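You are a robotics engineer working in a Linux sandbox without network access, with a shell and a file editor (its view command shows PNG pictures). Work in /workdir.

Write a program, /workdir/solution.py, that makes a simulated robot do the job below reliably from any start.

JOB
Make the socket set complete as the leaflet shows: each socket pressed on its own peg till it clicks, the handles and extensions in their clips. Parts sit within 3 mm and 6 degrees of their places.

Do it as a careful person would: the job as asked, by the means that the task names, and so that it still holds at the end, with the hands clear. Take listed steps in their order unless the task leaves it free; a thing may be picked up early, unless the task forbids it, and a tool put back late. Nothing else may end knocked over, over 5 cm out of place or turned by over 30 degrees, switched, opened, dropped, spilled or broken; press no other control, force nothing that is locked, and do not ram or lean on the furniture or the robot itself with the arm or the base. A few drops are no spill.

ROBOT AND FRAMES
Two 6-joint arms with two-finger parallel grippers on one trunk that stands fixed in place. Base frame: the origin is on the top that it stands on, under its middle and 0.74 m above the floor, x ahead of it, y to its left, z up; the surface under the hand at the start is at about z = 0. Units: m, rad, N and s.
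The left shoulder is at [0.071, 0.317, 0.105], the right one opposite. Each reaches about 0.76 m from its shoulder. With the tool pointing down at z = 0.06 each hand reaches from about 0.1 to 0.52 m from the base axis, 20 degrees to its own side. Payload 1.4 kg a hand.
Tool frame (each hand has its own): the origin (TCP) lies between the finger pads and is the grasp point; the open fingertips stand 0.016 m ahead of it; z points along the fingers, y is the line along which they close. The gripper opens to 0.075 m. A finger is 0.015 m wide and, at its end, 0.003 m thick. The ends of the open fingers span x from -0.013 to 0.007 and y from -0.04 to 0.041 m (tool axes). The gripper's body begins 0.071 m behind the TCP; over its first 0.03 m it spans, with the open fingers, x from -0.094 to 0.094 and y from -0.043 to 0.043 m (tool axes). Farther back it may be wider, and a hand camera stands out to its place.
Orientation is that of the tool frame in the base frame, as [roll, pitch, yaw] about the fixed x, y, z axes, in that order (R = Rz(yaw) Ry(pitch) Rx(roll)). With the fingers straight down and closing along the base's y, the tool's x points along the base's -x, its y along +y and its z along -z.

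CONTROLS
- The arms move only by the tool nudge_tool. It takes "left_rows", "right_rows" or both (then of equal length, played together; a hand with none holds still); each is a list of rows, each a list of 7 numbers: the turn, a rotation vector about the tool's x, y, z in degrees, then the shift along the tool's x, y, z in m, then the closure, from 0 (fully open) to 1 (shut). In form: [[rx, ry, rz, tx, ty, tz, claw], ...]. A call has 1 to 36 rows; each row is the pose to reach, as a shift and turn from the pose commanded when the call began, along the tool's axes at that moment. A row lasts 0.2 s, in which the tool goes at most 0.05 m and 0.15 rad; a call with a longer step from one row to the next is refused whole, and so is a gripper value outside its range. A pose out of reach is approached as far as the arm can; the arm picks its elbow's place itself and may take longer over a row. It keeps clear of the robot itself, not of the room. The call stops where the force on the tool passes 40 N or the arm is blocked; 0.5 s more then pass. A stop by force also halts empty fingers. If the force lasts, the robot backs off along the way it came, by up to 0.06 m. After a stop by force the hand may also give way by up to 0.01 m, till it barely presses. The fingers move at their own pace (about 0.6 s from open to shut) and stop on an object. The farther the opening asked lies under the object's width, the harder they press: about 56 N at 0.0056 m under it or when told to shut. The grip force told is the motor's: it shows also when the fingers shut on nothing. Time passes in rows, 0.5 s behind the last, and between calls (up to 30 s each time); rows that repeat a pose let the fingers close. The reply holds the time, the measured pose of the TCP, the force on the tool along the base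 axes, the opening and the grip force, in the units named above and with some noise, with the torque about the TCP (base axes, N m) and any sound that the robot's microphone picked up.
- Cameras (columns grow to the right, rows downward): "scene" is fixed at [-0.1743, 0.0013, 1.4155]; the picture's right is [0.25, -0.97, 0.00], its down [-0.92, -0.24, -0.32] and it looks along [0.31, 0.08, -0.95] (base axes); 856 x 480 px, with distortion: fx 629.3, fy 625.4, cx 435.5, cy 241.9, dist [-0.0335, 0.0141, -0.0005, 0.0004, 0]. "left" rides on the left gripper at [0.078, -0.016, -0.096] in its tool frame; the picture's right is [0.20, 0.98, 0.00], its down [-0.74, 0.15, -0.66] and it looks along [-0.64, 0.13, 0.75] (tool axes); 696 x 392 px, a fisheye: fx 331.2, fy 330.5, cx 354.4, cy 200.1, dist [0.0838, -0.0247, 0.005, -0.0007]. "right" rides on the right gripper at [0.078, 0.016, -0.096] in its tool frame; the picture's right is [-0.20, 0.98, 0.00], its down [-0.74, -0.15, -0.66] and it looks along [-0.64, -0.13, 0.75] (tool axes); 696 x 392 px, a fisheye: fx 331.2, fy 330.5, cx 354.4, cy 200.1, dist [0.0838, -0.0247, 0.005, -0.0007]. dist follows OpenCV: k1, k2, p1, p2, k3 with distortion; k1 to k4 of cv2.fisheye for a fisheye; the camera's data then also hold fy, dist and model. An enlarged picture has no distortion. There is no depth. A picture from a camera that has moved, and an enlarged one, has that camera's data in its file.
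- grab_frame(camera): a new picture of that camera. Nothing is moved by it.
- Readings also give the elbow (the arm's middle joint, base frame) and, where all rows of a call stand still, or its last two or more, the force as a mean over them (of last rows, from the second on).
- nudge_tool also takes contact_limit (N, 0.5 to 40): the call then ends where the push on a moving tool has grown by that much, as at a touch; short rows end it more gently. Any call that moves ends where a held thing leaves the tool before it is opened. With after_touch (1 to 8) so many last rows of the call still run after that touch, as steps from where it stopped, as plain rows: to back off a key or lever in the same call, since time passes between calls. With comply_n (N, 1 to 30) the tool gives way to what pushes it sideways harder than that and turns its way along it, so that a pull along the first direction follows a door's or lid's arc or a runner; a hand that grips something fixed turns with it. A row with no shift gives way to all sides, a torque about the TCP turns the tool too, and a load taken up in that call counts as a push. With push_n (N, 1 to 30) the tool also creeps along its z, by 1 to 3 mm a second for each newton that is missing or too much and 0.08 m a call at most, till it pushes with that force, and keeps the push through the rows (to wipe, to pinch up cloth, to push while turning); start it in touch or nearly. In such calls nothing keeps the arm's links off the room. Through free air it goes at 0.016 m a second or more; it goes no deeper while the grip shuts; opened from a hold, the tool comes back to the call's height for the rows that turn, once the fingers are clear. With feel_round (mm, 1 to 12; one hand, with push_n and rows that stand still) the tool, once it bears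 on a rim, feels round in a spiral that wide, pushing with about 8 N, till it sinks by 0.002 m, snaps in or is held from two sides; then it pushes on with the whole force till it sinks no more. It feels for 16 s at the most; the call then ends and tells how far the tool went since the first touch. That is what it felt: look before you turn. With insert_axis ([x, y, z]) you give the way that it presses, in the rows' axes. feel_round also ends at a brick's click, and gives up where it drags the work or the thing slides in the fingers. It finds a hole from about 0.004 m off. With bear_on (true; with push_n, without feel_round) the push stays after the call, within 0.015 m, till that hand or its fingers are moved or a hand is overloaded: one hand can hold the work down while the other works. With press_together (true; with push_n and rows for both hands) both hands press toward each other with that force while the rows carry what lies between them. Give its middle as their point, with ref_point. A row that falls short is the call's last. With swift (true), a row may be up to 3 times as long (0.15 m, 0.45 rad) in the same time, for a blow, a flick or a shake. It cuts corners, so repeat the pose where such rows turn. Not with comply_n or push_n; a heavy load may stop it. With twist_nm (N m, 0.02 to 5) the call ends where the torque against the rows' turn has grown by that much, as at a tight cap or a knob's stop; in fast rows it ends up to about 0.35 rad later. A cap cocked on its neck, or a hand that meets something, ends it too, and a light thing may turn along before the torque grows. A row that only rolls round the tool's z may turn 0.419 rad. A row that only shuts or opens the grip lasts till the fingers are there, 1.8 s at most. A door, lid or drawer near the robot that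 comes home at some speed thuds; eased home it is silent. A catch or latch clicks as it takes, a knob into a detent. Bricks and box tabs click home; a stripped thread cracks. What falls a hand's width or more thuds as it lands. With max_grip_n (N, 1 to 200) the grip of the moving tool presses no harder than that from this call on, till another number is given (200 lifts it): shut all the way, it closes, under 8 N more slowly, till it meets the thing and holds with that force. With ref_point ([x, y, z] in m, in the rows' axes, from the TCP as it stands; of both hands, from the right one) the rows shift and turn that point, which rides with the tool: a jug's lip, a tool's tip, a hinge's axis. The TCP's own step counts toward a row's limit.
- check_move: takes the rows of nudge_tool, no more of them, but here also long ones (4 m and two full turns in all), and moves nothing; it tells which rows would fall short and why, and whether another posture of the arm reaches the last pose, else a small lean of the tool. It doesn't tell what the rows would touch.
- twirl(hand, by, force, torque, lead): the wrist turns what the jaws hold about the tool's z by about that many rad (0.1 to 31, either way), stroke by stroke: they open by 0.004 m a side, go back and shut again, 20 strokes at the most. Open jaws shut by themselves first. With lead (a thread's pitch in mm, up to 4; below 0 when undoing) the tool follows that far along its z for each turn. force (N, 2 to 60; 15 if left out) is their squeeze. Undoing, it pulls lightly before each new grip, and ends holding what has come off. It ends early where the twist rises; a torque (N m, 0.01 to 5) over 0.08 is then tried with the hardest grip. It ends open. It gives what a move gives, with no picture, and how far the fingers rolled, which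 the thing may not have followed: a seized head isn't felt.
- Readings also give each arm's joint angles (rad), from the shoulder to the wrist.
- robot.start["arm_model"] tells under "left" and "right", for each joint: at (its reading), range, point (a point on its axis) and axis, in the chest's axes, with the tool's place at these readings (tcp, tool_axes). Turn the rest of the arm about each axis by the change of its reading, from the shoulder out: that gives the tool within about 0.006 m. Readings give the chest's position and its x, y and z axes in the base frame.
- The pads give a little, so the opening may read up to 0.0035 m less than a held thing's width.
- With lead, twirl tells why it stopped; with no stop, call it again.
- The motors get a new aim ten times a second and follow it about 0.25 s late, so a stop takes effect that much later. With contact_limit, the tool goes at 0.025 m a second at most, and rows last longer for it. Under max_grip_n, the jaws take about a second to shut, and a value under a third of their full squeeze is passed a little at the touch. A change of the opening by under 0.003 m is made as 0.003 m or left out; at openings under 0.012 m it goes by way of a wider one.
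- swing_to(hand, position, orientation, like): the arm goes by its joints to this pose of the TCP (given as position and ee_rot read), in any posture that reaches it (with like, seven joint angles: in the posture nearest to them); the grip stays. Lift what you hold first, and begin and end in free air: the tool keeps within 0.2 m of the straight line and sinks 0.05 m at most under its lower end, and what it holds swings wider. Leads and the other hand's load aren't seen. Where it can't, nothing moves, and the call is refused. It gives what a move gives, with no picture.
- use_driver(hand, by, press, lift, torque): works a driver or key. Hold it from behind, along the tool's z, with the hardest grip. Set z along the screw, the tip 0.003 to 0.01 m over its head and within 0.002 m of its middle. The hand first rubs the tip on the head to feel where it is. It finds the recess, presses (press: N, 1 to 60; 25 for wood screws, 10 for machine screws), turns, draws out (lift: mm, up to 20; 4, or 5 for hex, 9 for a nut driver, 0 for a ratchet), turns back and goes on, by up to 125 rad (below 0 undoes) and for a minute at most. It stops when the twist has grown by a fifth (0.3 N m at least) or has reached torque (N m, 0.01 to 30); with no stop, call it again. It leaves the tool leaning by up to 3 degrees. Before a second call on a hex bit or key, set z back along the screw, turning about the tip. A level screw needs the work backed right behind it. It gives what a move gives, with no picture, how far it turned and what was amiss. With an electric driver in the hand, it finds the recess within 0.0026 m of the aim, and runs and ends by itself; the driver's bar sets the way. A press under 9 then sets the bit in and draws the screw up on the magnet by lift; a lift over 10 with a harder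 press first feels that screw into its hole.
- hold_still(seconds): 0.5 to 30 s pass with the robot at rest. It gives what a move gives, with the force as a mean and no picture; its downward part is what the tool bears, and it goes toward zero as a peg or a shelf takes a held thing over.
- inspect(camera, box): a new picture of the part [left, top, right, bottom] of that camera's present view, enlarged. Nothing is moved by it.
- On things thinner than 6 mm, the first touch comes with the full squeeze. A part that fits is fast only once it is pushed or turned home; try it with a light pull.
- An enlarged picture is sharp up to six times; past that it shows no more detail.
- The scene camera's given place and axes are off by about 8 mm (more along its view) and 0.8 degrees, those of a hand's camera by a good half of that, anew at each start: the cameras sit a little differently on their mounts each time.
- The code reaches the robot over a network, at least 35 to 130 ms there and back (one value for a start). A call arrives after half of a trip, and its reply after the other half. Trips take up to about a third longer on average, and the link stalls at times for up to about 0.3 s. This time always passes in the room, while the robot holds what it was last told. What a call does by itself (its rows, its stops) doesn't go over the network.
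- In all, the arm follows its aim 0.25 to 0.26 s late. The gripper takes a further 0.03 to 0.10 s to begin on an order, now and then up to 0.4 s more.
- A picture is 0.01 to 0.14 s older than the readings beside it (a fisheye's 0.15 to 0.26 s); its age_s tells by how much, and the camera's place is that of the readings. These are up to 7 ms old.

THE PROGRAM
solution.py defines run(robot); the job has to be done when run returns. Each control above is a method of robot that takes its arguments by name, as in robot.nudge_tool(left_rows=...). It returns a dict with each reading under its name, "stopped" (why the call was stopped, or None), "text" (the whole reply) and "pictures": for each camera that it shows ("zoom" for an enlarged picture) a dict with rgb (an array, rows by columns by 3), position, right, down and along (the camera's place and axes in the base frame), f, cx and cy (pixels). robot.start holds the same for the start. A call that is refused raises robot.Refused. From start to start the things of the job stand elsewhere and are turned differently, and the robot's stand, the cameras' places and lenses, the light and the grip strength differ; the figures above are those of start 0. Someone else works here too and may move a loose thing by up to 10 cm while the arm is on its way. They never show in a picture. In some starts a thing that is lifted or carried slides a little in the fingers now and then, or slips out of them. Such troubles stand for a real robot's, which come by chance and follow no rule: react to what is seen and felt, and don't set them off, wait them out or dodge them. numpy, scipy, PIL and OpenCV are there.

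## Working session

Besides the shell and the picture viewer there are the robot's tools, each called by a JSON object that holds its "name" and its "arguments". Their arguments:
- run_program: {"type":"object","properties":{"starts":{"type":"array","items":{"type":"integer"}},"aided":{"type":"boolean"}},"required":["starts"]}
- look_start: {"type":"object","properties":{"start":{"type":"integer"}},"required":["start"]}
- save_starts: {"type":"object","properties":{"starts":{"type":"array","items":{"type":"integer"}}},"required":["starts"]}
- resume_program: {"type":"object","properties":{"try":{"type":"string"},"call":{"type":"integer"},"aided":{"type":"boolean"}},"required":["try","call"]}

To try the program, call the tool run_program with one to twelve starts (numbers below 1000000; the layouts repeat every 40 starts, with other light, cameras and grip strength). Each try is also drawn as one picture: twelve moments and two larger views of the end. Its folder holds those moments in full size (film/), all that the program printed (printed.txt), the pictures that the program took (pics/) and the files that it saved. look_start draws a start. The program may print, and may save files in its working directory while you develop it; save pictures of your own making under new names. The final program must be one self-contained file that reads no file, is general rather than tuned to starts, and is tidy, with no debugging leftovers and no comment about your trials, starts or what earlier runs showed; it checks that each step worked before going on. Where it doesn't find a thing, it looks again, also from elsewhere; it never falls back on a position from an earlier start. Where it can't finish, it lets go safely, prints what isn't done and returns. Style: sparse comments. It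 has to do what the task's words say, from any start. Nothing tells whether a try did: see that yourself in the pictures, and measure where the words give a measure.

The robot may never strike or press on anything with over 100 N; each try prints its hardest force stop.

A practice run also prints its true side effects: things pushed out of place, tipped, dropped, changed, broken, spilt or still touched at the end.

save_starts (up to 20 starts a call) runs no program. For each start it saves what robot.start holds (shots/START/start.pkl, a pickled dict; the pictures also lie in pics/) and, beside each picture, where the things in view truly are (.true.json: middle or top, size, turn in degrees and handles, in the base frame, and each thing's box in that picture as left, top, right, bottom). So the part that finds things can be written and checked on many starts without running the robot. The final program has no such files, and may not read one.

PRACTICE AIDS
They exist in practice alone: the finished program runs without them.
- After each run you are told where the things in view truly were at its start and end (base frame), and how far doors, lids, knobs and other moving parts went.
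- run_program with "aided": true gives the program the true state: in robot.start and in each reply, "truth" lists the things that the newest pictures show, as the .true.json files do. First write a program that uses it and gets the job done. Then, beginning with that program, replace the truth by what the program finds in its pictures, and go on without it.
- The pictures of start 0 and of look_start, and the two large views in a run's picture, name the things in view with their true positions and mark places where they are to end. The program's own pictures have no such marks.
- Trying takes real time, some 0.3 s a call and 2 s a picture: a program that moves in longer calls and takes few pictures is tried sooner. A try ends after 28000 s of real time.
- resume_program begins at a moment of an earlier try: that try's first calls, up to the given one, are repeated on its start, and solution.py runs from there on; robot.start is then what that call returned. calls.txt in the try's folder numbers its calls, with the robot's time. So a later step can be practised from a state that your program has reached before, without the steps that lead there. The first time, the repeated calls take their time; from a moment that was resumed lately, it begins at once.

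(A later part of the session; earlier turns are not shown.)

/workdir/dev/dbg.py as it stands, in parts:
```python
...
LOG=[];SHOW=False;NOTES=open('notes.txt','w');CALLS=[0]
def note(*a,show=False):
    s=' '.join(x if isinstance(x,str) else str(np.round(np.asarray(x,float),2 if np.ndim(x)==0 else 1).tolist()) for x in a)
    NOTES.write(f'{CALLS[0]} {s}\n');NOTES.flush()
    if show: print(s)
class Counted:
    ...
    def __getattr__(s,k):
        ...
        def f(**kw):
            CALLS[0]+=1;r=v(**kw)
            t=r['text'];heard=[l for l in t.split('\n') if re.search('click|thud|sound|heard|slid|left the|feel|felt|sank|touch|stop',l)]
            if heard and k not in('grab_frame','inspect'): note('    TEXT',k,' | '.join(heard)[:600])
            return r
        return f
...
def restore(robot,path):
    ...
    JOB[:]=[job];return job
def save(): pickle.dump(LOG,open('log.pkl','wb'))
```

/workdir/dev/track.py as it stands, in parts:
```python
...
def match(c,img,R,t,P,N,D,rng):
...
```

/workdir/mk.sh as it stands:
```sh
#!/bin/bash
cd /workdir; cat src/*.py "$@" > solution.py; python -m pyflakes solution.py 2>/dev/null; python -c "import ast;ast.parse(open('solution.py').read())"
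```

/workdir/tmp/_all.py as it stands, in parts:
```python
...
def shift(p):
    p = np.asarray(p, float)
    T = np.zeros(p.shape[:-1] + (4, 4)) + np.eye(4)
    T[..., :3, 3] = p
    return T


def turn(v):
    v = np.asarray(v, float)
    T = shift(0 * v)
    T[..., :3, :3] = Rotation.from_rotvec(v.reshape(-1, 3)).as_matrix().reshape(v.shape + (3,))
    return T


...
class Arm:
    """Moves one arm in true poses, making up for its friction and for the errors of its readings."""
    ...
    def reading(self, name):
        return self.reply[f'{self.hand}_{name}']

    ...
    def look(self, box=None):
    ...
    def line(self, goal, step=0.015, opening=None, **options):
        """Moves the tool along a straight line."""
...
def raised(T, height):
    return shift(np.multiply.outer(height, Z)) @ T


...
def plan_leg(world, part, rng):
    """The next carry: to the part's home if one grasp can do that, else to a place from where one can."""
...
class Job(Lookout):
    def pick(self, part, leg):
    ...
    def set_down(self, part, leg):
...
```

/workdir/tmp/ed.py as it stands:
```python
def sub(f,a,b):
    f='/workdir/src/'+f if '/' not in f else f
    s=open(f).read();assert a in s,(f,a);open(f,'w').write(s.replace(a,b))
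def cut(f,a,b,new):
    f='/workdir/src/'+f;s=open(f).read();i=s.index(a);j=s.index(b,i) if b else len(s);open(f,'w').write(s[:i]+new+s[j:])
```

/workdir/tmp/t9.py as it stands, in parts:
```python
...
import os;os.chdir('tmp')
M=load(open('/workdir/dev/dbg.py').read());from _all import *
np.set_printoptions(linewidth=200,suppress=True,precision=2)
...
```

```bash
cd /workdir && cat src/f_world.py src/g_plan.py src/h_look.py
```

```text
# ---------------------------------------------------------------- clearance and routes

def hand_spheres(opening):
    """The gripper as rows of x, y, z and radius in the tool's frame."""
    rows = []
    for z in (16, 10, 4, -2, -10, -20, -30, -42, -54):
        back = np.interp(z, [-54, -49, -39, -20, 1, 16], [-97, -80, -60, -40, -20, -6])
        thick = np.interp(z, [-54, -30, -10, 16], [22, 14, 7, 3])
        for x in np.linspace(back, 7, int((7 - back) / (7 if z > -15 else 16)) + 2):
            rows += [(x, side * (opening / 2 / MM + y), z, 0) for side in (-1, 1) for y in (0, thick)]
    rows += [(x, y, -78, 16) for x in np.linspace(-86, 0, 6) for y in np.linspace(-34, 34, 5)]
    rows += [(x, y, -108, 21) for x in (30, 58, 86) for y in (-18, 18)]
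    rows += [(-44, 0, z, 32) for z in (-110, -140, -170)]
    return np.array(rows) * MM


def hand_cover(view):
    """The pixels of a hand camera's view that its own fingers cover, and the picture's border."""
    points = hand_spheres(view.opening)
    mask = np.pad(np.zeros(view.size[::-1] - 2, np.uint8), 1, constant_values=1)
    for group in (points[:, 1] > 0, points[:, 1] < 0):
        for low, high in ((-0.021, 0.02), (-0.06, -0.019)):
            pixels = view.project(apply(view.tool, points[group & (points[:, 2] > low) & (points[:, 2] < high), :3]))
            cv2.fillConvexPoly(mask, cv2.convexHull(np.clip(pixels, -5e3, 5e3).astype(np.int32)), 1)
    pixels = view.project(apply(view.tool, grid([-0.09, 0.007], np.linspace(-0.045, 0.045, 5), [-0.064, -0.075])))
    cv2.fillConvexPoly(mask, cv2.convexHull(np.clip(pixels, -5e3, 5e3).astype(np.int32)), 1)
    return cv2.dilate(mask, np.ones((9, 9), np.uint8)) > 0


def part_surface(part):
    return np.array([(r * np.cos(a), r * np.sin(a), z) for z0, z1, r, _ in part.sections
                     for z, a in grid(np.linspace(z0, z1, int((z1 - z0) / 0.015) + 2), np.arange(8) * np.pi / 4)])


# Spheres of the links as joint frame, x, y, z and radius.
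LINK_SPHERES = ([(1, 0, 0, z, 40) for z in range(120, 240, 36)] + [(2, 0, 0, 0, 50), (2, -48, 0, 0, 46)]
                + [(2, -60, 0, z, 36) for z in range(40, 220, 42)]
                + [(3, 0, 0, 0, 44), (3, 0, 0, 74, 38), (3, -38, 0, 74, 40), (3, -72, 0, 74, 40)])
BODY_SPHERES = ([(0, 0, 0, z, 62) for z in (-90, -50)] + [(1, 0, y, 0, 41) for y in (-30, 0, 30)]
                + [(1, 0, 0, z, 51) for z in range(30, 240, 25)])
LINK_RADII = np.array([row[4] for row in LINK_SPHERES]) * MM


def link_centres(arm, q):
    frames = [arm.base @ frame for frame in joint_frames(q + arm.errors[6:12])[:4]]
    return np.stack([at(frames[j], np.array(p) * MM) for j, *p, _ in LINK_SPHERES], -2)


def gaps(points, centres, radii):
    """Distance from each point to the nearest of the spheres."""
    squares = (points ** 2).sum(-1)[..., None] + (centres ** 2).sum(-1)[:, None] - 2 * points @ centres.swapaxes(1, 2)
    return (np.sqrt(np.maximum(squares, 0)) - radii).min(-1)


def body_slack(q, spheres, side):
    """Room between the hand and its own shoulder and upper arm, as the robot's own guard reckons it."""
    spheres = np.vstack([spheres[spheres[:, 0] < 0.025], np.array([[70, -16 * side, z, r] for z, r in ((-110, 14), (-155, 34))]) * MM])
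    frames = joint_frames(q)
    body = np.stack([at(frames[j], np.array(p) * MM) for j, *p, _ in BODY_SPHERES], 1)
    return (gaps(apply(frames[-1], spheres[:, :3]), body, np.array(BODY_SPHERES)[:, 4] * MM) - spheres[:, 3]).min(1)


@dataclass
class Obstacle:
    """A box, or a cylinder about z, given by its middle's pose and half sizes, and the room to leave around it."""
    pose: np.ndarray
    half: np.ndarray
    room: float

    def distance(self, points):
        local = abs((points - self.pose[:3, 3]) @ self.pose[:3, :3])
        if len(self.half) == 2:
            local = np.stack([np.hypot(local[..., 0], local[..., 1]), local[..., 2]], -1)
        beyond = local - self.half
        return norm(np.maximum(beyond, 0), axis=-1) + np.minimum(beyond.max(-1), 0) - self.room


def part_obstacles(part, pose, room):
    return [Obstacle(pose @ shift(Z * (z0 + z1) / 2), np.array([r, (z1 - z0) / 2]), room)
            for z0, z1, r, _ in part.sections]


TABLE_HALF_WIDTH = 0.615
PARKED_HAND = np.array([(x, 0, z) for x in (-0.06, 0, 0.06) for z in (-0.02, -0.09)])


class World:
    """What is known to stand where."""

    def __init__(self, arms):
        self.arms = arms
        self.parts = make_parts()
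        self.holder = None
        self.table_middle = None
        self.leaflet = None

    def home(self, part):
        return self.holder @ part.home

    @property
    def pole(self):
        return np.mean([(a.base @ inv(a.read_base))[:3, 3] for a in self.arms], 0) * [1, 1, 0]

    def fixtures(self):
        """Tall things, which the whole arm has to avoid."""
        foot, width = self.holder @ shift(Y * (HOLDER_HALF[1] - 0.01)), 0.7
        if self.leaflet is not None:
            foot, width = self.leaflet, LEAFLET_SIZE[0]
        sheet = foot @ about(X, LEAFLET_LEAN) @ shift([0, LEAFLET_SIZE[1] / 2, -0.08])
        wall = shift([0, self.table_middle[1] - TABLE_HALF_WIDTH - 1, 0])
        return [Obstacle(sheet, np.r_[width / 2, LEAFLET_SIZE[1] / 2, 0.08], 0.01),
                Obstacle(shift(self.pole), np.array([0.05, 0.06]), 0.0),
                Obstacle(shift(self.pole) @ about(Y, -0.18), np.array([0.038, 1.0]), 0.0), Obstacle(wall, np.array([3.0, 1.0, 3.0]), 0.0)]

    def obstacles(self, without=()):
        """Low things, which only the hand can meet."""
        floor = 0 if all(part.pose is not None for part in self.parts) else TALLEST
        found = [Obstacle(shift(Z * (floor - 1)), np.ones(3), -4 * MM),
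                 Obstacle(self.holder @ shift(Z * PLATE / 2), np.r_[HOLDER_HALF, PLATE / 2], -2 * MM)]
        for a in self.arms:
            foot = shift(a.base[:3, 3] * [1, 1, 0])
            found += [Obstacle(foot, np.array([0.042, 0.1]), 0.0), Obstacle(foot, np.array([0.037, 0.102, 0.003]), -4 * MM)]
        for part in self.parts:
            if part.pose is not None and part not in without:
                found += part_obstacles(part, part.pose, 0.0 if part.seated else 2 * MM)
            found += [Obstacle(self.holder @ shift(middle), half, 0.0) for middle, half in part.mounts]
        return found

    def slack(self, arm, q, opening, without=(), carrying=None):
        """Least distance from the arm at each of the joint poses q to anything else, up to 0.05 m."""
        spheres = hand_spheres(opening)
        if carrying:
            part, hold = carrying
            spheres = np.vstack([spheres, np.pad(apply(hold, part_surface(part)), ((0, 0), (0, 1)))])
        tools = arm.pose_for(q)
        points, radii = apply(tools, spheres[:, :3]), spheres[:, 3]
        least = np.full(len(q), 0.05)
        fixtures = self.fixtures()
        obstacles = fixtures + self.obstacles(without)
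        for group in (spheres[:, 2] < -0.025, spheres[:, 2] >= -0.025):
            some, sizes = points[:, group], radii[group]
            middles = some.mean(1)
            extent = (norm(some[0] - middles[0], axis=1) + sizes).max()
            for obstacle in obstacles:
                near = obstacle.distance(middles) - extent < least
                if near.any():
                    least[near] = np.minimum(least[near], (obstacle.distance(some[near]) - sizes).min(1))
        links = link_centres(arm, q)
        for fixture in fixtures:
            least = np.minimum(least, (fixture.distance(links) - LINK_RADII).min(1))
        outer = (radii > 0) | (np.arange(len(radii)) % 7 == 0)
        mine, sizes = points[:, outer], radii[outer]
        least = np.minimum(least, body_slack(q, spheres[outer], arm.side))
        other = next(a for a in self.arms if a is not arm)
        theirs = np.vstack([link_centres(other, other.parking), apply(other.pose_for(other.parking), PARKED_HAND)])
        mine, sizes = np.concatenate([mine, links], 1), np.r_[sizes, LINK_RADII]
        least = np.minimum(least, (gaps(mine, theirs[None], 0.065) - sizes).min(1))
        for refused in arm.refused:
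            least[abs(q - refused).max(1) < 0.15] = -0.01
        return least

    def free_spots(self, without=()):
        """Points of the table on which nothing is known to stand."""
        spots = grid(np.arange(-0.03, 0.66, 0.004), self.table_middle[1] + np.arange(-0.6, 0.6, 0.004), [0])
        free = (abs(apply(inv(self.holder), spots)[:, :2]) > HOLDER_HALF).any(1)
        free &= (abs(apply(inv(self.leaflet), spots)[:, :2] - [0, 0.09]) > [LEAFLET_SIZE[0] / 2, 0.09]).any(1)
        for part in self.parts:
            if part.pose is not None and not part.seated and part not in without:
                for thing in part_obstacles(part, part.pose, 6 * MM):
                    free &= thing.distance(spots + Z * thing.pose[2, 3]) > 0
        return spots[free]

    def hidden(self, eyes, points):
        """Whether the leaflet lies between each eye and each point."""
        if self.leaflet is None:
            return np.zeros((len(eyes), len(points)), bool)
        to_sheet = inv(self.leaflet @ about(X, LEAFLET_LEAN))
        a, b = apply(to_sheet, eyes)[:, None], apply(to_sheet, points)[None]
        crossing = a + (b - a) * (a[..., 2:] / (a[..., 2:] - b[..., 2:] + 1e-9))
        return (a[..., 2] * b[..., 2] < 0) & (abs(crossing[..., 0]) < LEAFLET_SIZE[0] / 2)

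    def route(self, arm, goal, opening, rng, margin=0.018):
        """Joint waypoints to the goal that keep clear of everything."""
        start = arm.joints
        extra = dict(without=[arm.held], carrying=(arm.held, arm.hold)) if arm.held else {}

        def slack(q):
            return self.slack(arm, q, max(opening, arm.opening), **extra)

        ends = slack(np.array([start, goal]))

        def clear(a, b):
            q = np.linspace(a, b, int(abs(b - a).max() / 0.06) + 2)
            tools = arm.pose_for(q)[:, :3, 3]
            need = margin
            for end, room in zip((start, goal), ends):
                need = np.minimum(need, room - 0.002 + 0.2 * norm(tools - arm.pose_for(end)[:3, 3], axis=1))
            return bool((slack(q) > need).all())

        if clear(start, goal):
            return [goal]
        for rise in (0.02, 0.04, 0.065, 0.1):
            a, b = (q - np.eye(6)[1] * rise / norm(forward(q)[:2, 3]) for q in (start, goal))
            if min(joint_room(a), joint_room(b)) > 0.03 and clear(a, b) and clear(start, a) and clear(b, goal):
                return [a, b, goal]
        vias = start + np.clip(rng.uniform(-0.3, 1.3, (500, 1)), 0, 1) * (goal - start)
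        vias[:, 1:5] += rng.random((500, 1)) * (arm.parking - vias)[:, 1:5]
        vias += rng.normal(0, 1, (500, 6)) * rng.uniform(0.02, 0.4, (500, 1))
        vias = vias[(joint_room(vias) > 0.05) & (abs(vias[:, 1:4].sum(1) - np.pi) < 0.9)]
        vias = vias[slack(vias) > margin]
        vias = vias[np.argsort(norm(vias - start, axis=1) + norm(vias - goal, axis=1))]
        outward, inward = [], []
        for via in vias:
            first, last = clear(start, via), clear(via, goal)
            if first and last:
                return [via, goal]
            outward += [via] * first
            inward += [via] * last
            pairs = [(via, q) for q in inward[-6:]] * first + [(q, via) for q in outward[-6:]] * last
            for pair in pairs:
                if clear(*pair):
                    return [*pair, goal]
        if margin > 0.008:
            return self.route(arm, goal, opening, rng, 0.6 * margin)
        raise Trouble(f'no clear route for the {arm.hand} arm')


# ---------------------------------------------------------------- grasps

TIP = 16 * MM
HOVER = 40 * MM
LEAST_MERIT = 0.0


def raised(T, height):
    return shift(np.multiply.outer(height, Z)) @ T


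@dataclass
class Grasp:
    hold: np.ndarray  # the part's pose in the tool's frame
    width: float
    cost: float


def grasps_for(part):
    found = []
    if isinstance(part, Tool):
        for along, flip, tilt, roll in grid(part.grips, [0, np.pi], np.array([0, 15, 30]) * DEG, np.array([0, -15, 15]) * DEG):
            radius = part.radius_at(along)
            beyond = min(at(part.rest, Z * along)[2] - 2.5 * MM, 8 * MM) - abs(roll) * (radius + 4 * MM)
            tool = (about(Z, roll) @ shift(Z * along) @ about(Y, -np.pi / 2) @ about(Z, flip)
                    @ shift(Z * beyond) @ about(Y, -tilt) @ shift(-Z * TIP))
            found.append(Grasp(inv(tool), 2 * radius, 8 * abs(roll) + 3 * abs(tilt - 15 * DEG)))
        return found
    narrow = part.top_radius < part.sections[0][2]
    for lean in np.array([-24, -12, 0, 10, 20, 30, 40]) * DEG:
        along = part.length - (13 if narrow and not part.deep else 17) * MM
        tool = shift(Z * along) @ about(Y, np.pi - lean) @ shift([-6 * MM * min(lean, 0), 0, -TIP])
        found.append(Grasp(inv(tool), 2 * part.top_radius, 4 * abs(lean - 15 * DEG)))
    return found


def approaches(world, arm, part, pose, grasps, spare):
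    """For each grasp, the merit and the pose of the best tool pose for the part at this place."""
    spins = np.arange(36 if isinstance(part, Socket) else 1) * 10 * DEG
    tools = (pose @ about(Z, spins))[None] @ inv(np.array([grasp.hold for grasp in grasps]))[:, None]
    merits = np.full(tools.shape[:2], -np.inf)
    possible = (tools[..., 2, 2] < -0.5) & arm.reaches(raised(tools, -4 * MM)) & arm.reaches(raised(tools, HOVER))
    widths = np.array([grasp.width for grasp in grasps])
    for width in set(widths[possible.any(1)]):
        chosen = possible & (widths == width)[:, None]
        q = arm.joints_for(raised(tools[chosen], np.array([[0], [0.012], [0.025], [HOVER]])))
        slack = world.slack(arm, q.reshape(-1, 6), width + spare, without=[part]).reshape(4, -1).min(0)
        strain = (2 * abs(q[0, :, 4]) + 0.7 * q[0, :, 5] ** 2 + 10 * np.maximum(0.2 - joint_room(q).min(0), 0))
        merits[chosen] = np.where(slack > 1.5 * MM, 6 + np.minimum(slack, 9 * MM) / MM - strain, -np.inf)
    best = merits.argmax(1)
    return merits[np.arange(len(best)), best], tools[np.arange(len(best)), best]


@dataclass
class Leg:
    """One carry of a part by one arm."""
    merit: float
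    arm: Arm = None
    grasp: Grasp = None
    source: np.ndarray = None
    target: np.ndarray = None
    rest: np.ndarray = None  # the part's pose at the end, if that is not its home


TAKING_SPARE = 13 * MM
LEAVING_SPARE = 7 * MM


def best_leg(grasps, sources, targets, rest=None):
    legs = [Leg(-np.inf)]
    for arm in sources:
        merits = np.minimum(sources[arm][0], targets[arm][0]) - [grasp.cost for grasp in grasps]
        k = merits.argmax()
        legs.append(Leg(merits[k], arm, grasps[k], sources[arm][1][k], targets[arm][1][k], rest))
    return max(legs, key=lambda leg: leg.merit)


def resting_places(world, part, rng, count):
    """Free poses on the table where the part can be set down for a new grip."""
    x, y, yaw = rng.uniform([0.11, -0.45, -np.pi], [0.45, 0.45, np.pi], (1500, 3)).T
    poses = shift(np.c_[x, y + world.table_middle[1], 0 * x]) @ about(Z, yaw) @ shift(
        -at(part.rest, Z * part.length / 2) * [1, 1, 0]) @ part.rest
    axis = apply(poses, np.outer(np.linspace(0, part.length, 6), Z))
    things = world.fixtures() + world.obstacles([part])[1:]
    room = np.min([thing.distance(axis).min(1) for thing in things], 0) - part.radius
    reach = np.array([norm(axis.mean(1) - arm.base[:3, 3], axis=1) for arm in world.arms])
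    needed = np.argmin([norm(at(T, Z * part.length / 2) - [arm.base[:3, 3] for arm in world.arms], axis=1)
                        for T in (part.pose, world.home(part))], 1)
    awkward = abs(reach[needed] - 0.32).max(0) + np.maximum(0.06 - room, 0) * 2 + 0.04 * rng.random(len(x))
    return poses[room > 0.02][np.argsort(awkward[room > 0.02])[:count]]


def plan_leg(world, part, rng):
    """The next carry: to the part's home if one grasp can do that, else to a place from where one can."""
    grasps = grasps_for(part)

    def options(pose, spare):
        return {arm: approaches(world, arm, part, pose, grasps, spare) for arm in world.arms}

    sources, homes = options(part.pose, TAKING_SPARE), options(world.home(part), LEAVING_SPARE)
    best = best_leg(grasps, sources, homes)
    merit = best.merit
    if merit < 6 and best_leg(grasps, sources, sources).merit > merit + 3:
        for tried, pose in enumerate(resting_places(world, part, rng, 40)):
            there = options(pose, TAKING_SPARE)
            leg = best_leg(grasps, sources, there, pose)
            total = min(leg.merit, best_leg(grasps, there, homes).merit) - 3
            if total > merit:
                best, merit = leg, total
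            if merit > 7 - 0.25 * tried:
                break
    if merit == -np.inf:
        raise Trouble(f'no way to carry the {part.name} home')
    return best


# ---------------------------------------------------------------- looking around

class Lookout:
    """Chooses views, keeps the arms calibrated and finds things."""

    def __init__(self, robot):
        self.robot = robot
        self.arms = [Arm(robot, 'left'), Arm(robot, 'right')]
        self.world = World(self.arms)
        self.rng = np.random.default_rng(0)
        self.views = []

    def travel(self, arm, goal, opening=None):
        opening = arm.opening if opening is None else opening
        for other in self.arms:
            if other is not arm and abs(other.joints - other.parking).max() > 0.1:
                other.swing(self.world.route(other, other.parking, other.opening, self.rng))
        if not arm.aim_known:
            arm.resync()
        arm.swing(self.world.route(arm, goal, opening, self.rng), opening)

    def draw_in(self):
        for arm in self.arms:
            arm.resync(rise=0.01)
            goal = arm.parking
            arm.swing([np.r_[arm.joints[0], goal[1:5], arm.joints[5]], goal], opening=5 * MM)

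    def view_choices(self, arm, points, count=2500):
        """Random joint poses, and how well each of them shows each point."""
        r, bearing, z, yaw, tilt = self.rng.uniform([0.11, -1.9, 0.115, -1.8, -0.15], [0.45, 1.9, 0.19, 1.8, 0.5], (count, 5)).T
        places = arm.base[:3, 3] * [1, 1, 0] + np.c_[r * np.cos(bearing), r * np.sin(bearing), z]
        tools = downward(places, bearing + yaw, tilt) @ about(X, self.rng.normal(0, 0.1, count))
        tools = tools[arm.reaches(tools, 0.08) & (places[:, 0] > 0.09)]
        tools = tools[self.world.slack(arm, arm.joints_for(tools), 5 * MM) > 0.02]
        local = apply(inv(tools @ arm.mount), points)
        rays = at(tools, arm.mount[:3, 3])[:, None] - points
        distance, slant = norm(rays, axis=-1), np.arccos(unit(rays)[..., 2])
        pixels = arm.lens.image_of(local)
        tip = arm.lens.image_of(at(inv(arm.mount), Z * 0.016))
        behind_fingers = pixels[..., 1] > tip[1] - 25 + 0.5 * np.maximum(abs(pixels[..., 0] - tip[0]) - 30, 0)
        visible = arm.lens.inside(pixels, 18) & ~behind_fingers & ~self.world.hidden(at(tools, arm.mount[:3, 3]), points)
        quality = visible * np.clip((0.42 - distance) / 0.17, 0, 1)
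        return arm.joints_for(tools), quality * np.clip(np.minimum(slant - 0.2, 1.1 - slant) / 0.2, 0, 1)

    def tour(self, arm, stops):
        """Visits the joint poses, nearest first, and yields a picture from each."""
        stops = list(stops)
        while stops:
            stop = stops.pop(np.argmin([norm((q - arm.joints) * [2, 1, 1, 1, 1, 1]) for q in stops]))
            self.travel(arm, stop, 5 * MM)
            view = arm.look()
            self.views.append((arm, view))
            yield view

    def sight_holder(self, arm, view, search=False):
        """Corrects the view's pose by the holder's print, and the arm's calibration with it."""
        world = self.world
        edges = holder_edges(world.parts)
        start, reaches = world.holder, (5, 3, 2)
        if search:
            start, reaches = search_holder(view, world.parts, world.holder, 0.07, 10 * DEG)[1], (20, 12, 8, 5, 3, 2, 2)
        fit = fit_edges(view, lambda T: edges, start, view.tool, np.repeat([0.03, 0.1], 3), reaches)
        view.fit = fit
        if fit.inliers < 300 or fit.share < 0.45:
            return False
        view.pose = world.holder @ inv(fit.pose) @ view.pose
        view.tool = view.pose @ inv(arm.mount)
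        arm.calibrate(view.joints, view.pose, fit.information)
        return True

    def find_holder(self):
        world = self.world
        view = View(self.robot.grab_frame(camera='scene')['pictures']['scene'])
        score, world.holder = search_holder(view, world.parts, shift(X * 0.3) @ about(Z, -np.pi / 2), 0.36, 20 * DEG)
        world.table_middle = world.holder[:3, 3]

    def calibrate(self, arm, count=10):
        spots = apply(self.world.holder, grid(np.linspace(-0.16, 0.16, 7), np.linspace(-0.085, 0.085, 4), [0]))
        for batch in (1, 2, count - 3):
            joints, quality = self.view_choices(arm, spots)
            shown = quality.mean(1)
            keep = shown > (0.55 if batch > 1 else 0.8) * shown.max()
            joints, shown = joints[keep], shown[keep]
            taken = [q for q, _, _ in arm.sightings]
            stops = []
            for _ in range(batch):
                novelty = np.min([norm((joints - q) * [1, 1.5, 1.5, 2, 2, 0.8], axis=1) for q in taken + stops] or [shown], 0)
                stops.append(joints[novelty.argmax()])
            for view in self.tour(arm, stops):
                _ = self.sight_holder(arm, view, search=len(arm.sightings) < 4) or self.sight_holder(arm, view, search=True)

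    def scan(self, spots):
        """Takes views that together show each spot from more than one side."""
        cells = np.unique(np.round(spots / 0.03), axis=0) * 0.03 + Z * 0.02
        need = np.full(len(cells), 2.0)
        views = []
        for arm in sorted(self.arms, key=lambda a: -abs(a.joints - a.parking).max()):
            own = cells[:, 1] * arm.side > -0.05
            if need[own].sum() < 3:
                continue
            joints, quality = self.view_choices(arm, cells)
            stops = []
            while len(joints):
                gain = np.minimum(quality, need)[:, own].sum(1)
                best = gain.argmax()
                if gain[best] < min(6, 0.12 * len(cells)):
                    break
                stops.append(joints[best])
                need = np.maximum(need - quality[best], 0)
                quality[norm(joints - joints[best], axis=1) < 0.5] = 0
            for view in self.tour(arm, stops):
                self.sight_holder(arm, view)
                views.append(view)
        return views

    def survey(self):
        world = self.world
        world.leaflet = search_leaflet([view for _, view in self.views], world.holder)
        spots = world.free_spots()
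        self.scan(spots[(abs(spots[:, :2] - [0.295, world.table_middle[1]]) < [0.255, 0.54]).all(1)])
        for arm in self.arms:
            arm.gain = white_balance([view for a, view in self.views if a is arm], world.holder)
        views = [arm.place_view(view) for arm, view in self.views]
        for part in sorted(world.parts, key=lambda p: (-p.length, -p.radius)):
            self.identify(part, views, world.free_spots())

    def identify(self, part, views, spots, fallen=False):
        found = locate(part, views, spots, fallen, count=2) if len(spots) else []
        note('  identify', part.name, [f[0] * 10 for f in found])
        part.pose = found[0][1] if found and found[0][0] > 0.45 else None
        return part.pose is not None

    def find(self, part, around, fallen=False):
        """Looks for a part in widening circles."""
        part.pose = None
        views = []
        for radius in (0.13, 0.26, 2.0):
            spots = self.world.free_spots()
            spots = spots[norm((spots - around)[:, :2], axis=1) < radius]
            views += self.scan(spots)
            if self.identify(part, views, spots, fallen):
                return
        raise Trouble(f'the {part.name} is not to be found')
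```

```bash
cd /workdir && grep -v TEXT runs/022_start73/notes.txt | tail -60; ls runs/022_start73; tail -40 runs/022_start73/calls.txt | cut -c1-200
```

```text
113   identify green socket [6.9]
113   identify teal socket [7.6]
113   identify blue socket [7.8, 1.5]
113   identify purple socket [7.7]
113   identify pink socket [6.8]
113   identify brown socket [8.0, 2.9]
113   identify white socket [7.3, 3.7]
113   identify black socket [7.4, 3.6]
113   identify grey socket [7.0, 2.3]
113 CHECKPOINT survey 113
114 the left arm stopped: stopped in row 15 (left hand): the arm was blocked (arm near the robot's body); the commanded pose is now the measured one
117 pick red socket left 0.18 [1.8, 1.9, 0.0]
127   identify red socket [7.2]
129 pick red socket left 0.31 [1.3, 1.2, 0.0]
131   width -1.76 [-1.3, -0.7, -2.9]
132   mode 0.0
134   hold 50.0 0.67 [0.1, -1.1, 0.0] [-0.1, 0.8, -0.5]
136   line 0.0 248.0 0.78 [-3.8, 9.6, -5.5] [-0.5, -0.2, -0.1]
138   line 0.0 260.0 0.77 [-3.7, 5.0, -6.2] [-0.3, 0.3, -0.0]
140   line 0.0 260.0 0.78 [-2.1, 6.3, -6.3] [-0.5, 0.4, 0.0]
141   down [0.4, 3.5, 4.8] 1.0 [0.9, 4.4, 6.6] 42.8
142   push6 [0.8, 3.7, 4.5] 1.03 [-1.2, 0.9, 7.5] 42.8
143   push14 [0.9, 3.5, 3.3] 0.34 [0.5, 1.6, 11.1] 42.8
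144   relax [-0.9, 3.3, 3.2] 0.09 [-0.6, 0.9, -1.2] 42.8
145   hold 49.0 0.65 [0.0, 0.2, 0.0] [0.3, -0.1, -0.2]
145   seen [-1.0, 3.1, 3.4] 0.14 [-0.6, 0.9, -1.2] 42.8
148 CHECKPOINT red socket 148
151 pick orange socket left 0.84 [0.0, -1.3, 0.0]
153   width -1.8 [-1.0, -0.4, 1.2]
154   mode 1.0
156   hold 79.0 0.72 [0.0, 2.3, -0.0] [0.3, 0.9, 1.8]
158   line 1.0 550.0 0.54 [-9.6, 4.8, -5.8] [-0.5, -2.0, 0.7]
160   line 1.0 615.0 0.57 [-4.2, 3.8, -4.5] [0.8, -1.4, 0.5]
162   line 1.0 626.0 0.57 [-4.5, 2.9, -3.5] [0.5, -2.2, 0.4]
163   down [-8.2, 3.7, 10.9] 1.66 [2.7, 0.4, 6.0] 40.1
164   push [-8.6, 3.1, 9.7] 0.58 [-5.0, 5.8, 21.3] 40.1
164     FULL time: 289.3|left_position: [0.3261, 0.2009, 0.0583]|left_ee_rot: [-3.114, 0.51, 2.014]|left_ft_force: [-5.0, 5.8, 21.3]|left_mean force: [-2.53, 3.44, 17.1]|left_ft_torque: [0.03, -0.08, -0.09]|left_gripper_width: 0.0401|left_grasp_force: 55.9|left_joint angles: [0.229, -0.098, 0.0, 2.199, 0.728, 1.
165   relax [-7.2, 3.8, 10.4] 0.34 [-0.8, 0.0, 2.1] 40.1
166   hold 71.0 0.65 [0.2, 0.0, -0.1] [-0.0, -0.2, 0.8]
166   seen [-7.2, 3.4, 9.7] 0.5 [-0.8, 0.0, 2.1] 40.1
169   hold 85.0 0.77 [-0.1, 0.1, 0.1] [-0.1, 0.1, 0.3]
171   line 1.0 537.0 0.53 [-7.8, 4.3, -7.0] [0.4, -1.0, 0.5]
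173   line 1.0 565.0 0.55 [-7.3, 3.0, -6.6] [0.8, -1.6, 0.7]
175   line 1.0 587.0 0.56 [-5.8, 3.1, -4.1] [1.0, -0.8, 0.9]
176   down [-6.9, 2.9, 10.6] 1.4 [-0.4, 2.9, 7.0] 40.1
177   push [-5.2, 1.7, 10.2] 1.56 [2.3, 3.4, 9.5] 40.1
177     FULL time: 315.3|left_position: [0.3269, 0.1998, 0.0582]|left_ee_rot: [-3.107, 0.534, 2.023]|left_ft_force: [2.3, 3.4, 9.5]|left_mean force: [-0.54, 1.99, 8.27]|left_ft_torque: [0.03, -0.04, 0.07]|left_gripper_width: 0.0401|left_grasp_force: 56.1|left_joint angles: [0.218, -0.103, 0.0, 2.21, 0.71, 1.136,
178   relax [-5.3, 1.5, 10.2] 1.36 [-1.1, -0.1, 0.9] 40.1
179   hold 70.0 0.64 [0.2, -0.1, -0.1] [0.0, -0.1, 0.3]
179   seen [-5.3, 1.4, 9.9] 1.52 [-1.1, -0.1, 0.9] 40.1
182   hold 85.0 0.77 [-0.1, 0.1, 0.1] [-0.0, 0.1, 0.1]
184   line 1.0 511.0 0.5 [-14.5, 8.5, -7.0] [0.1, -0.9, 0.4]
186   line 1.0 504.0 0.5 [-15.9, 5.3, -6.2] [-2.8, 1.4, 0.4]
188   line 1.0 607.0 0.56 [-5.3, 1.9, -6.2] [0.2, -1.3, 0.6]
189   down [-5.9, 2.1, 10.6] 0.82 [-1.5, 1.8, 13.4] 40.1
190   push6 [-6.2, 1.9, 10.0] 0.85 [-3.0, 3.1, 15.7] 40.1
191   push14 [-6.1, 1.9, 9.5] 1.05 [-6.2, 3.8, 20.5] 40.1
192   relax [-5.5, 2.4, 10.5] 0.68 [-2.3, 0.8, -0.4] 40.1
193   hold 66.0 0.59 [0.2, -0.1, -0.1] [0.0, -0.1, -0.0]
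193   seen [-5.6, 2.4, 10.5] 0.89 [-2.3, 0.8, -0.4] 40.1
calls.txt
ck_113.pkl
ck_148.pkl
film
film.png
log.pkl
notes.txt
pics
printed.txt
solution.py
155 281.5 s nudge_tool
156 281.6 s inspect
157 283.0 s nudge_tool
158 283.0 s grab_frame
159 284.2 s nudge_tool
160 284.3 s grab_frame
161 285.5 s nudge_tool
162 285.6 s grab_frame
163 287.1 s nudge_tool
164 289.3 s nudge_tool
165 290.1 s swing_to
166 290.1 s inspect
167 291.8 s nudge_tool
168 293.0 s nudge_tool
169 293.0 s inspect
170 294.4 s nudge_tool
171 294.5 s grab_frame
172 295.7 s nudge_tool
173 295.7 s grab_frame
174 297.0 s nudge_tool
175 297.0 s grab_frame
176 298.4 s nudge_tool
177 315.3 s nudge_tool
178 316.1 s swing_to
179 316.1 s inspect
180 317.7 s nudge_tool
181 318.9 s nudge_tool
182 318.9 s inspect
183 320.4 s nudge_tool
184 320.4 s grab_frame
185 321.9 s nudge_tool
186 321.9 s grab_frame
187 323.3 s nudge_tool
188 323.4 s grab_frame
189 325.0 s nudge_tool
190 326.2 s nudge_tool
191 327.4 s nudge_tool
192 328.3 s nudge_tool
193 328.4 s inspect
194 330.0 s nudge_tool
```

```bash
cd /workdir && python - <<'E'
import sys;sys.path.insert(0,'tmp')
from ed import *
sub('dev/dbg.py',"""t=r['text'];heard=[l for l in t.split('\\n') if re.search('click|thud|sound|heard|slid|left the|feel|felt|sank|touch|stop',l)]""",
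"""t=r['text'];heard=[l for l in t.split('\\n') if not re.match('(left_|right_|time|chest|truth|\\\\s*$)',l) and 'stops so far' not in l]
            if 'truth' in r: TRUTH[:]=r['truth']""")
sub('dev/dbg.py',"JOB=[]\n","""JOB=[];TRUTH=[];MOVES=[]
_send=Arm.send
def _s(self,aims,opening=None,**o):
    a0,q0=self.aim.copy(),self.joints
    try: _send(self,aims,opening,**o)
    finally: MOVES.append(dict(call=CALLS[0],hand=self.hand,a0=a0,q0=q0,a=self.aim.copy(),q=self.joints,F=self.reading('ft_force'),M=self.reading('ft_torque'),held=self.held and self.held.name,base=self.read_base))
Arm.send=_s
""")
sub('dev/dbg.py',"def save(): pickle.dump(LOG,open('log.pkl','wb'))","def save(): pickle.dump(LOG,open('log.pkl','wb'));pickle.dump(MOVES,open('moves.pkl','wb'))")
E
cat > dev/x3.py <<'E'
def run(robot):
    robot=Counted(robot)
    try:
        job=restore(robot,'/workdir/runs/022_start73/ck_148.pkl');w=job.world
        rng=np.random.default_rng(0)
        for name in ('orange socket','grey socket','deep red socket','ratchet handle'):
            part=next(p for p in w.parts if p.name==name)
            for _ in range(3):
                leg=plan_leg(w,part,job.rng)
                if job.pick(part,leg): break
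            arm=leg.arm;T=raised(arm.pose,0.03);p0=part.pose
            arm.line(T)
            for k in range(14):
                arm.line(shift(rng.normal(0,1,3)*0.008)@T@turn(rng.normal(0,0.03,3)))
            leg.target=leg.source;leg.rest=p0
            job.set_down(part,leg);arm.look()
            note(str(TRUTH[:2]))
    except Exception: print(traceback.format_exc()[-500:])
    save()
E
./mk.sh dev/dbg.py dev/x3.py
```

```text
(no output)
```

{"name": "resume_program", "arguments": {"try": "022_start73", "call": 148, "aided": true}}

```text
start 73: the program ran to its end; ended at 417 s after 107 calls; force stops 0; side effects: none; picture: runs/023_start73/film.png
truly, at the start (base frame, m): socket holder middle [0.267, 0.081, 0.018], turned -85.0 degrees; ratchet handle middle [0.305, 0.546, 0.017], turned 2.0 degrees; short extension middle [0.426, -0.207, 0.01], turned -97.0 degrees; long extension middle [0.312, -0.335, 0.009], turned 0.0 degrees; spinner handle middle [0.483, 0.327, 0.013], turned -108.0 degrees; red-banded socket middle [0.154, 0.337, 0.021], turned -78.0 degrees; orange-banded socket middle [0.115, -0.16, 0.021], turned 26.0 degrees; yellow-banded socket middle [0.221, 0.313, 0.021], turned 80.0 degrees; green-banded socket middle [0.281, -0.234, 0.021], turned 95.0 degrees; teal-banded socket middle [0.453, 0.485, 0.019], turned -106.0 degrees; blue-banded socket middle [0.178, -0.164, 0.019], turned -95.0 degrees; purple-banded socket middle [0.24, 0.48, 0.019], turned -5.0 degrees; pink-banded socket middle [0.371, -0.164, 0.019], turned 126.0 degrees; brown-banded socket middle [0.309, 0.415, 0.019], turned -20.0 degrees; white-banded socket middle [0.181, -0.256, 0.019], turned -55.0 degrees; black-banded socket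 middle [0.196, 0.447, 0.019], turned 127.0 degrees
truly, at the end (base frame, m): socket holder middle [0.267, 0.081, 0.018], turned -85.0 degrees; ratchet handle middle [0.304, 0.543, 0.017], turned 2.0 degrees; short extension middle [0.426, -0.207, 0.01], turned -97.0 degrees; long extension middle [0.312, -0.335, 0.009], turned 0.0 degrees; spinner handle middle [0.483, 0.327, 0.013], turned -108.0 degrees; orange-banded socket middle [0.114, -0.152, 0.021], turned 25.0 degrees; yellow-banded socket middle [0.221, 0.313, 0.021], turned 80.0 degrees; green-banded socket middle [0.281, -0.234, 0.021], turned 95.0 degrees; teal-banded socket middle [0.453, 0.485, 0.019], turned -106.0 degrees; blue-banded socket middle [0.178, -0.164, 0.019], turned -95.0 degrees; purple-banded socket middle [0.24, 0.48, 0.019], turned -5.0 degrees; pink-banded socket middle [0.371, -0.164, 0.019], turned 126.0 degrees; brown-banded socket middle [0.309, 0.415, 0.019], turned -20.0 degrees; white-banded socket middle [0.181, -0.256, 0.019], turned -55.0 degrees; black-banded socket middle [0.196, 0.447, 0.019], turned 127.0 degrees; grey-banded socket middle [0.267, -0.29, 0.019], turned 97.0 degrees
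```

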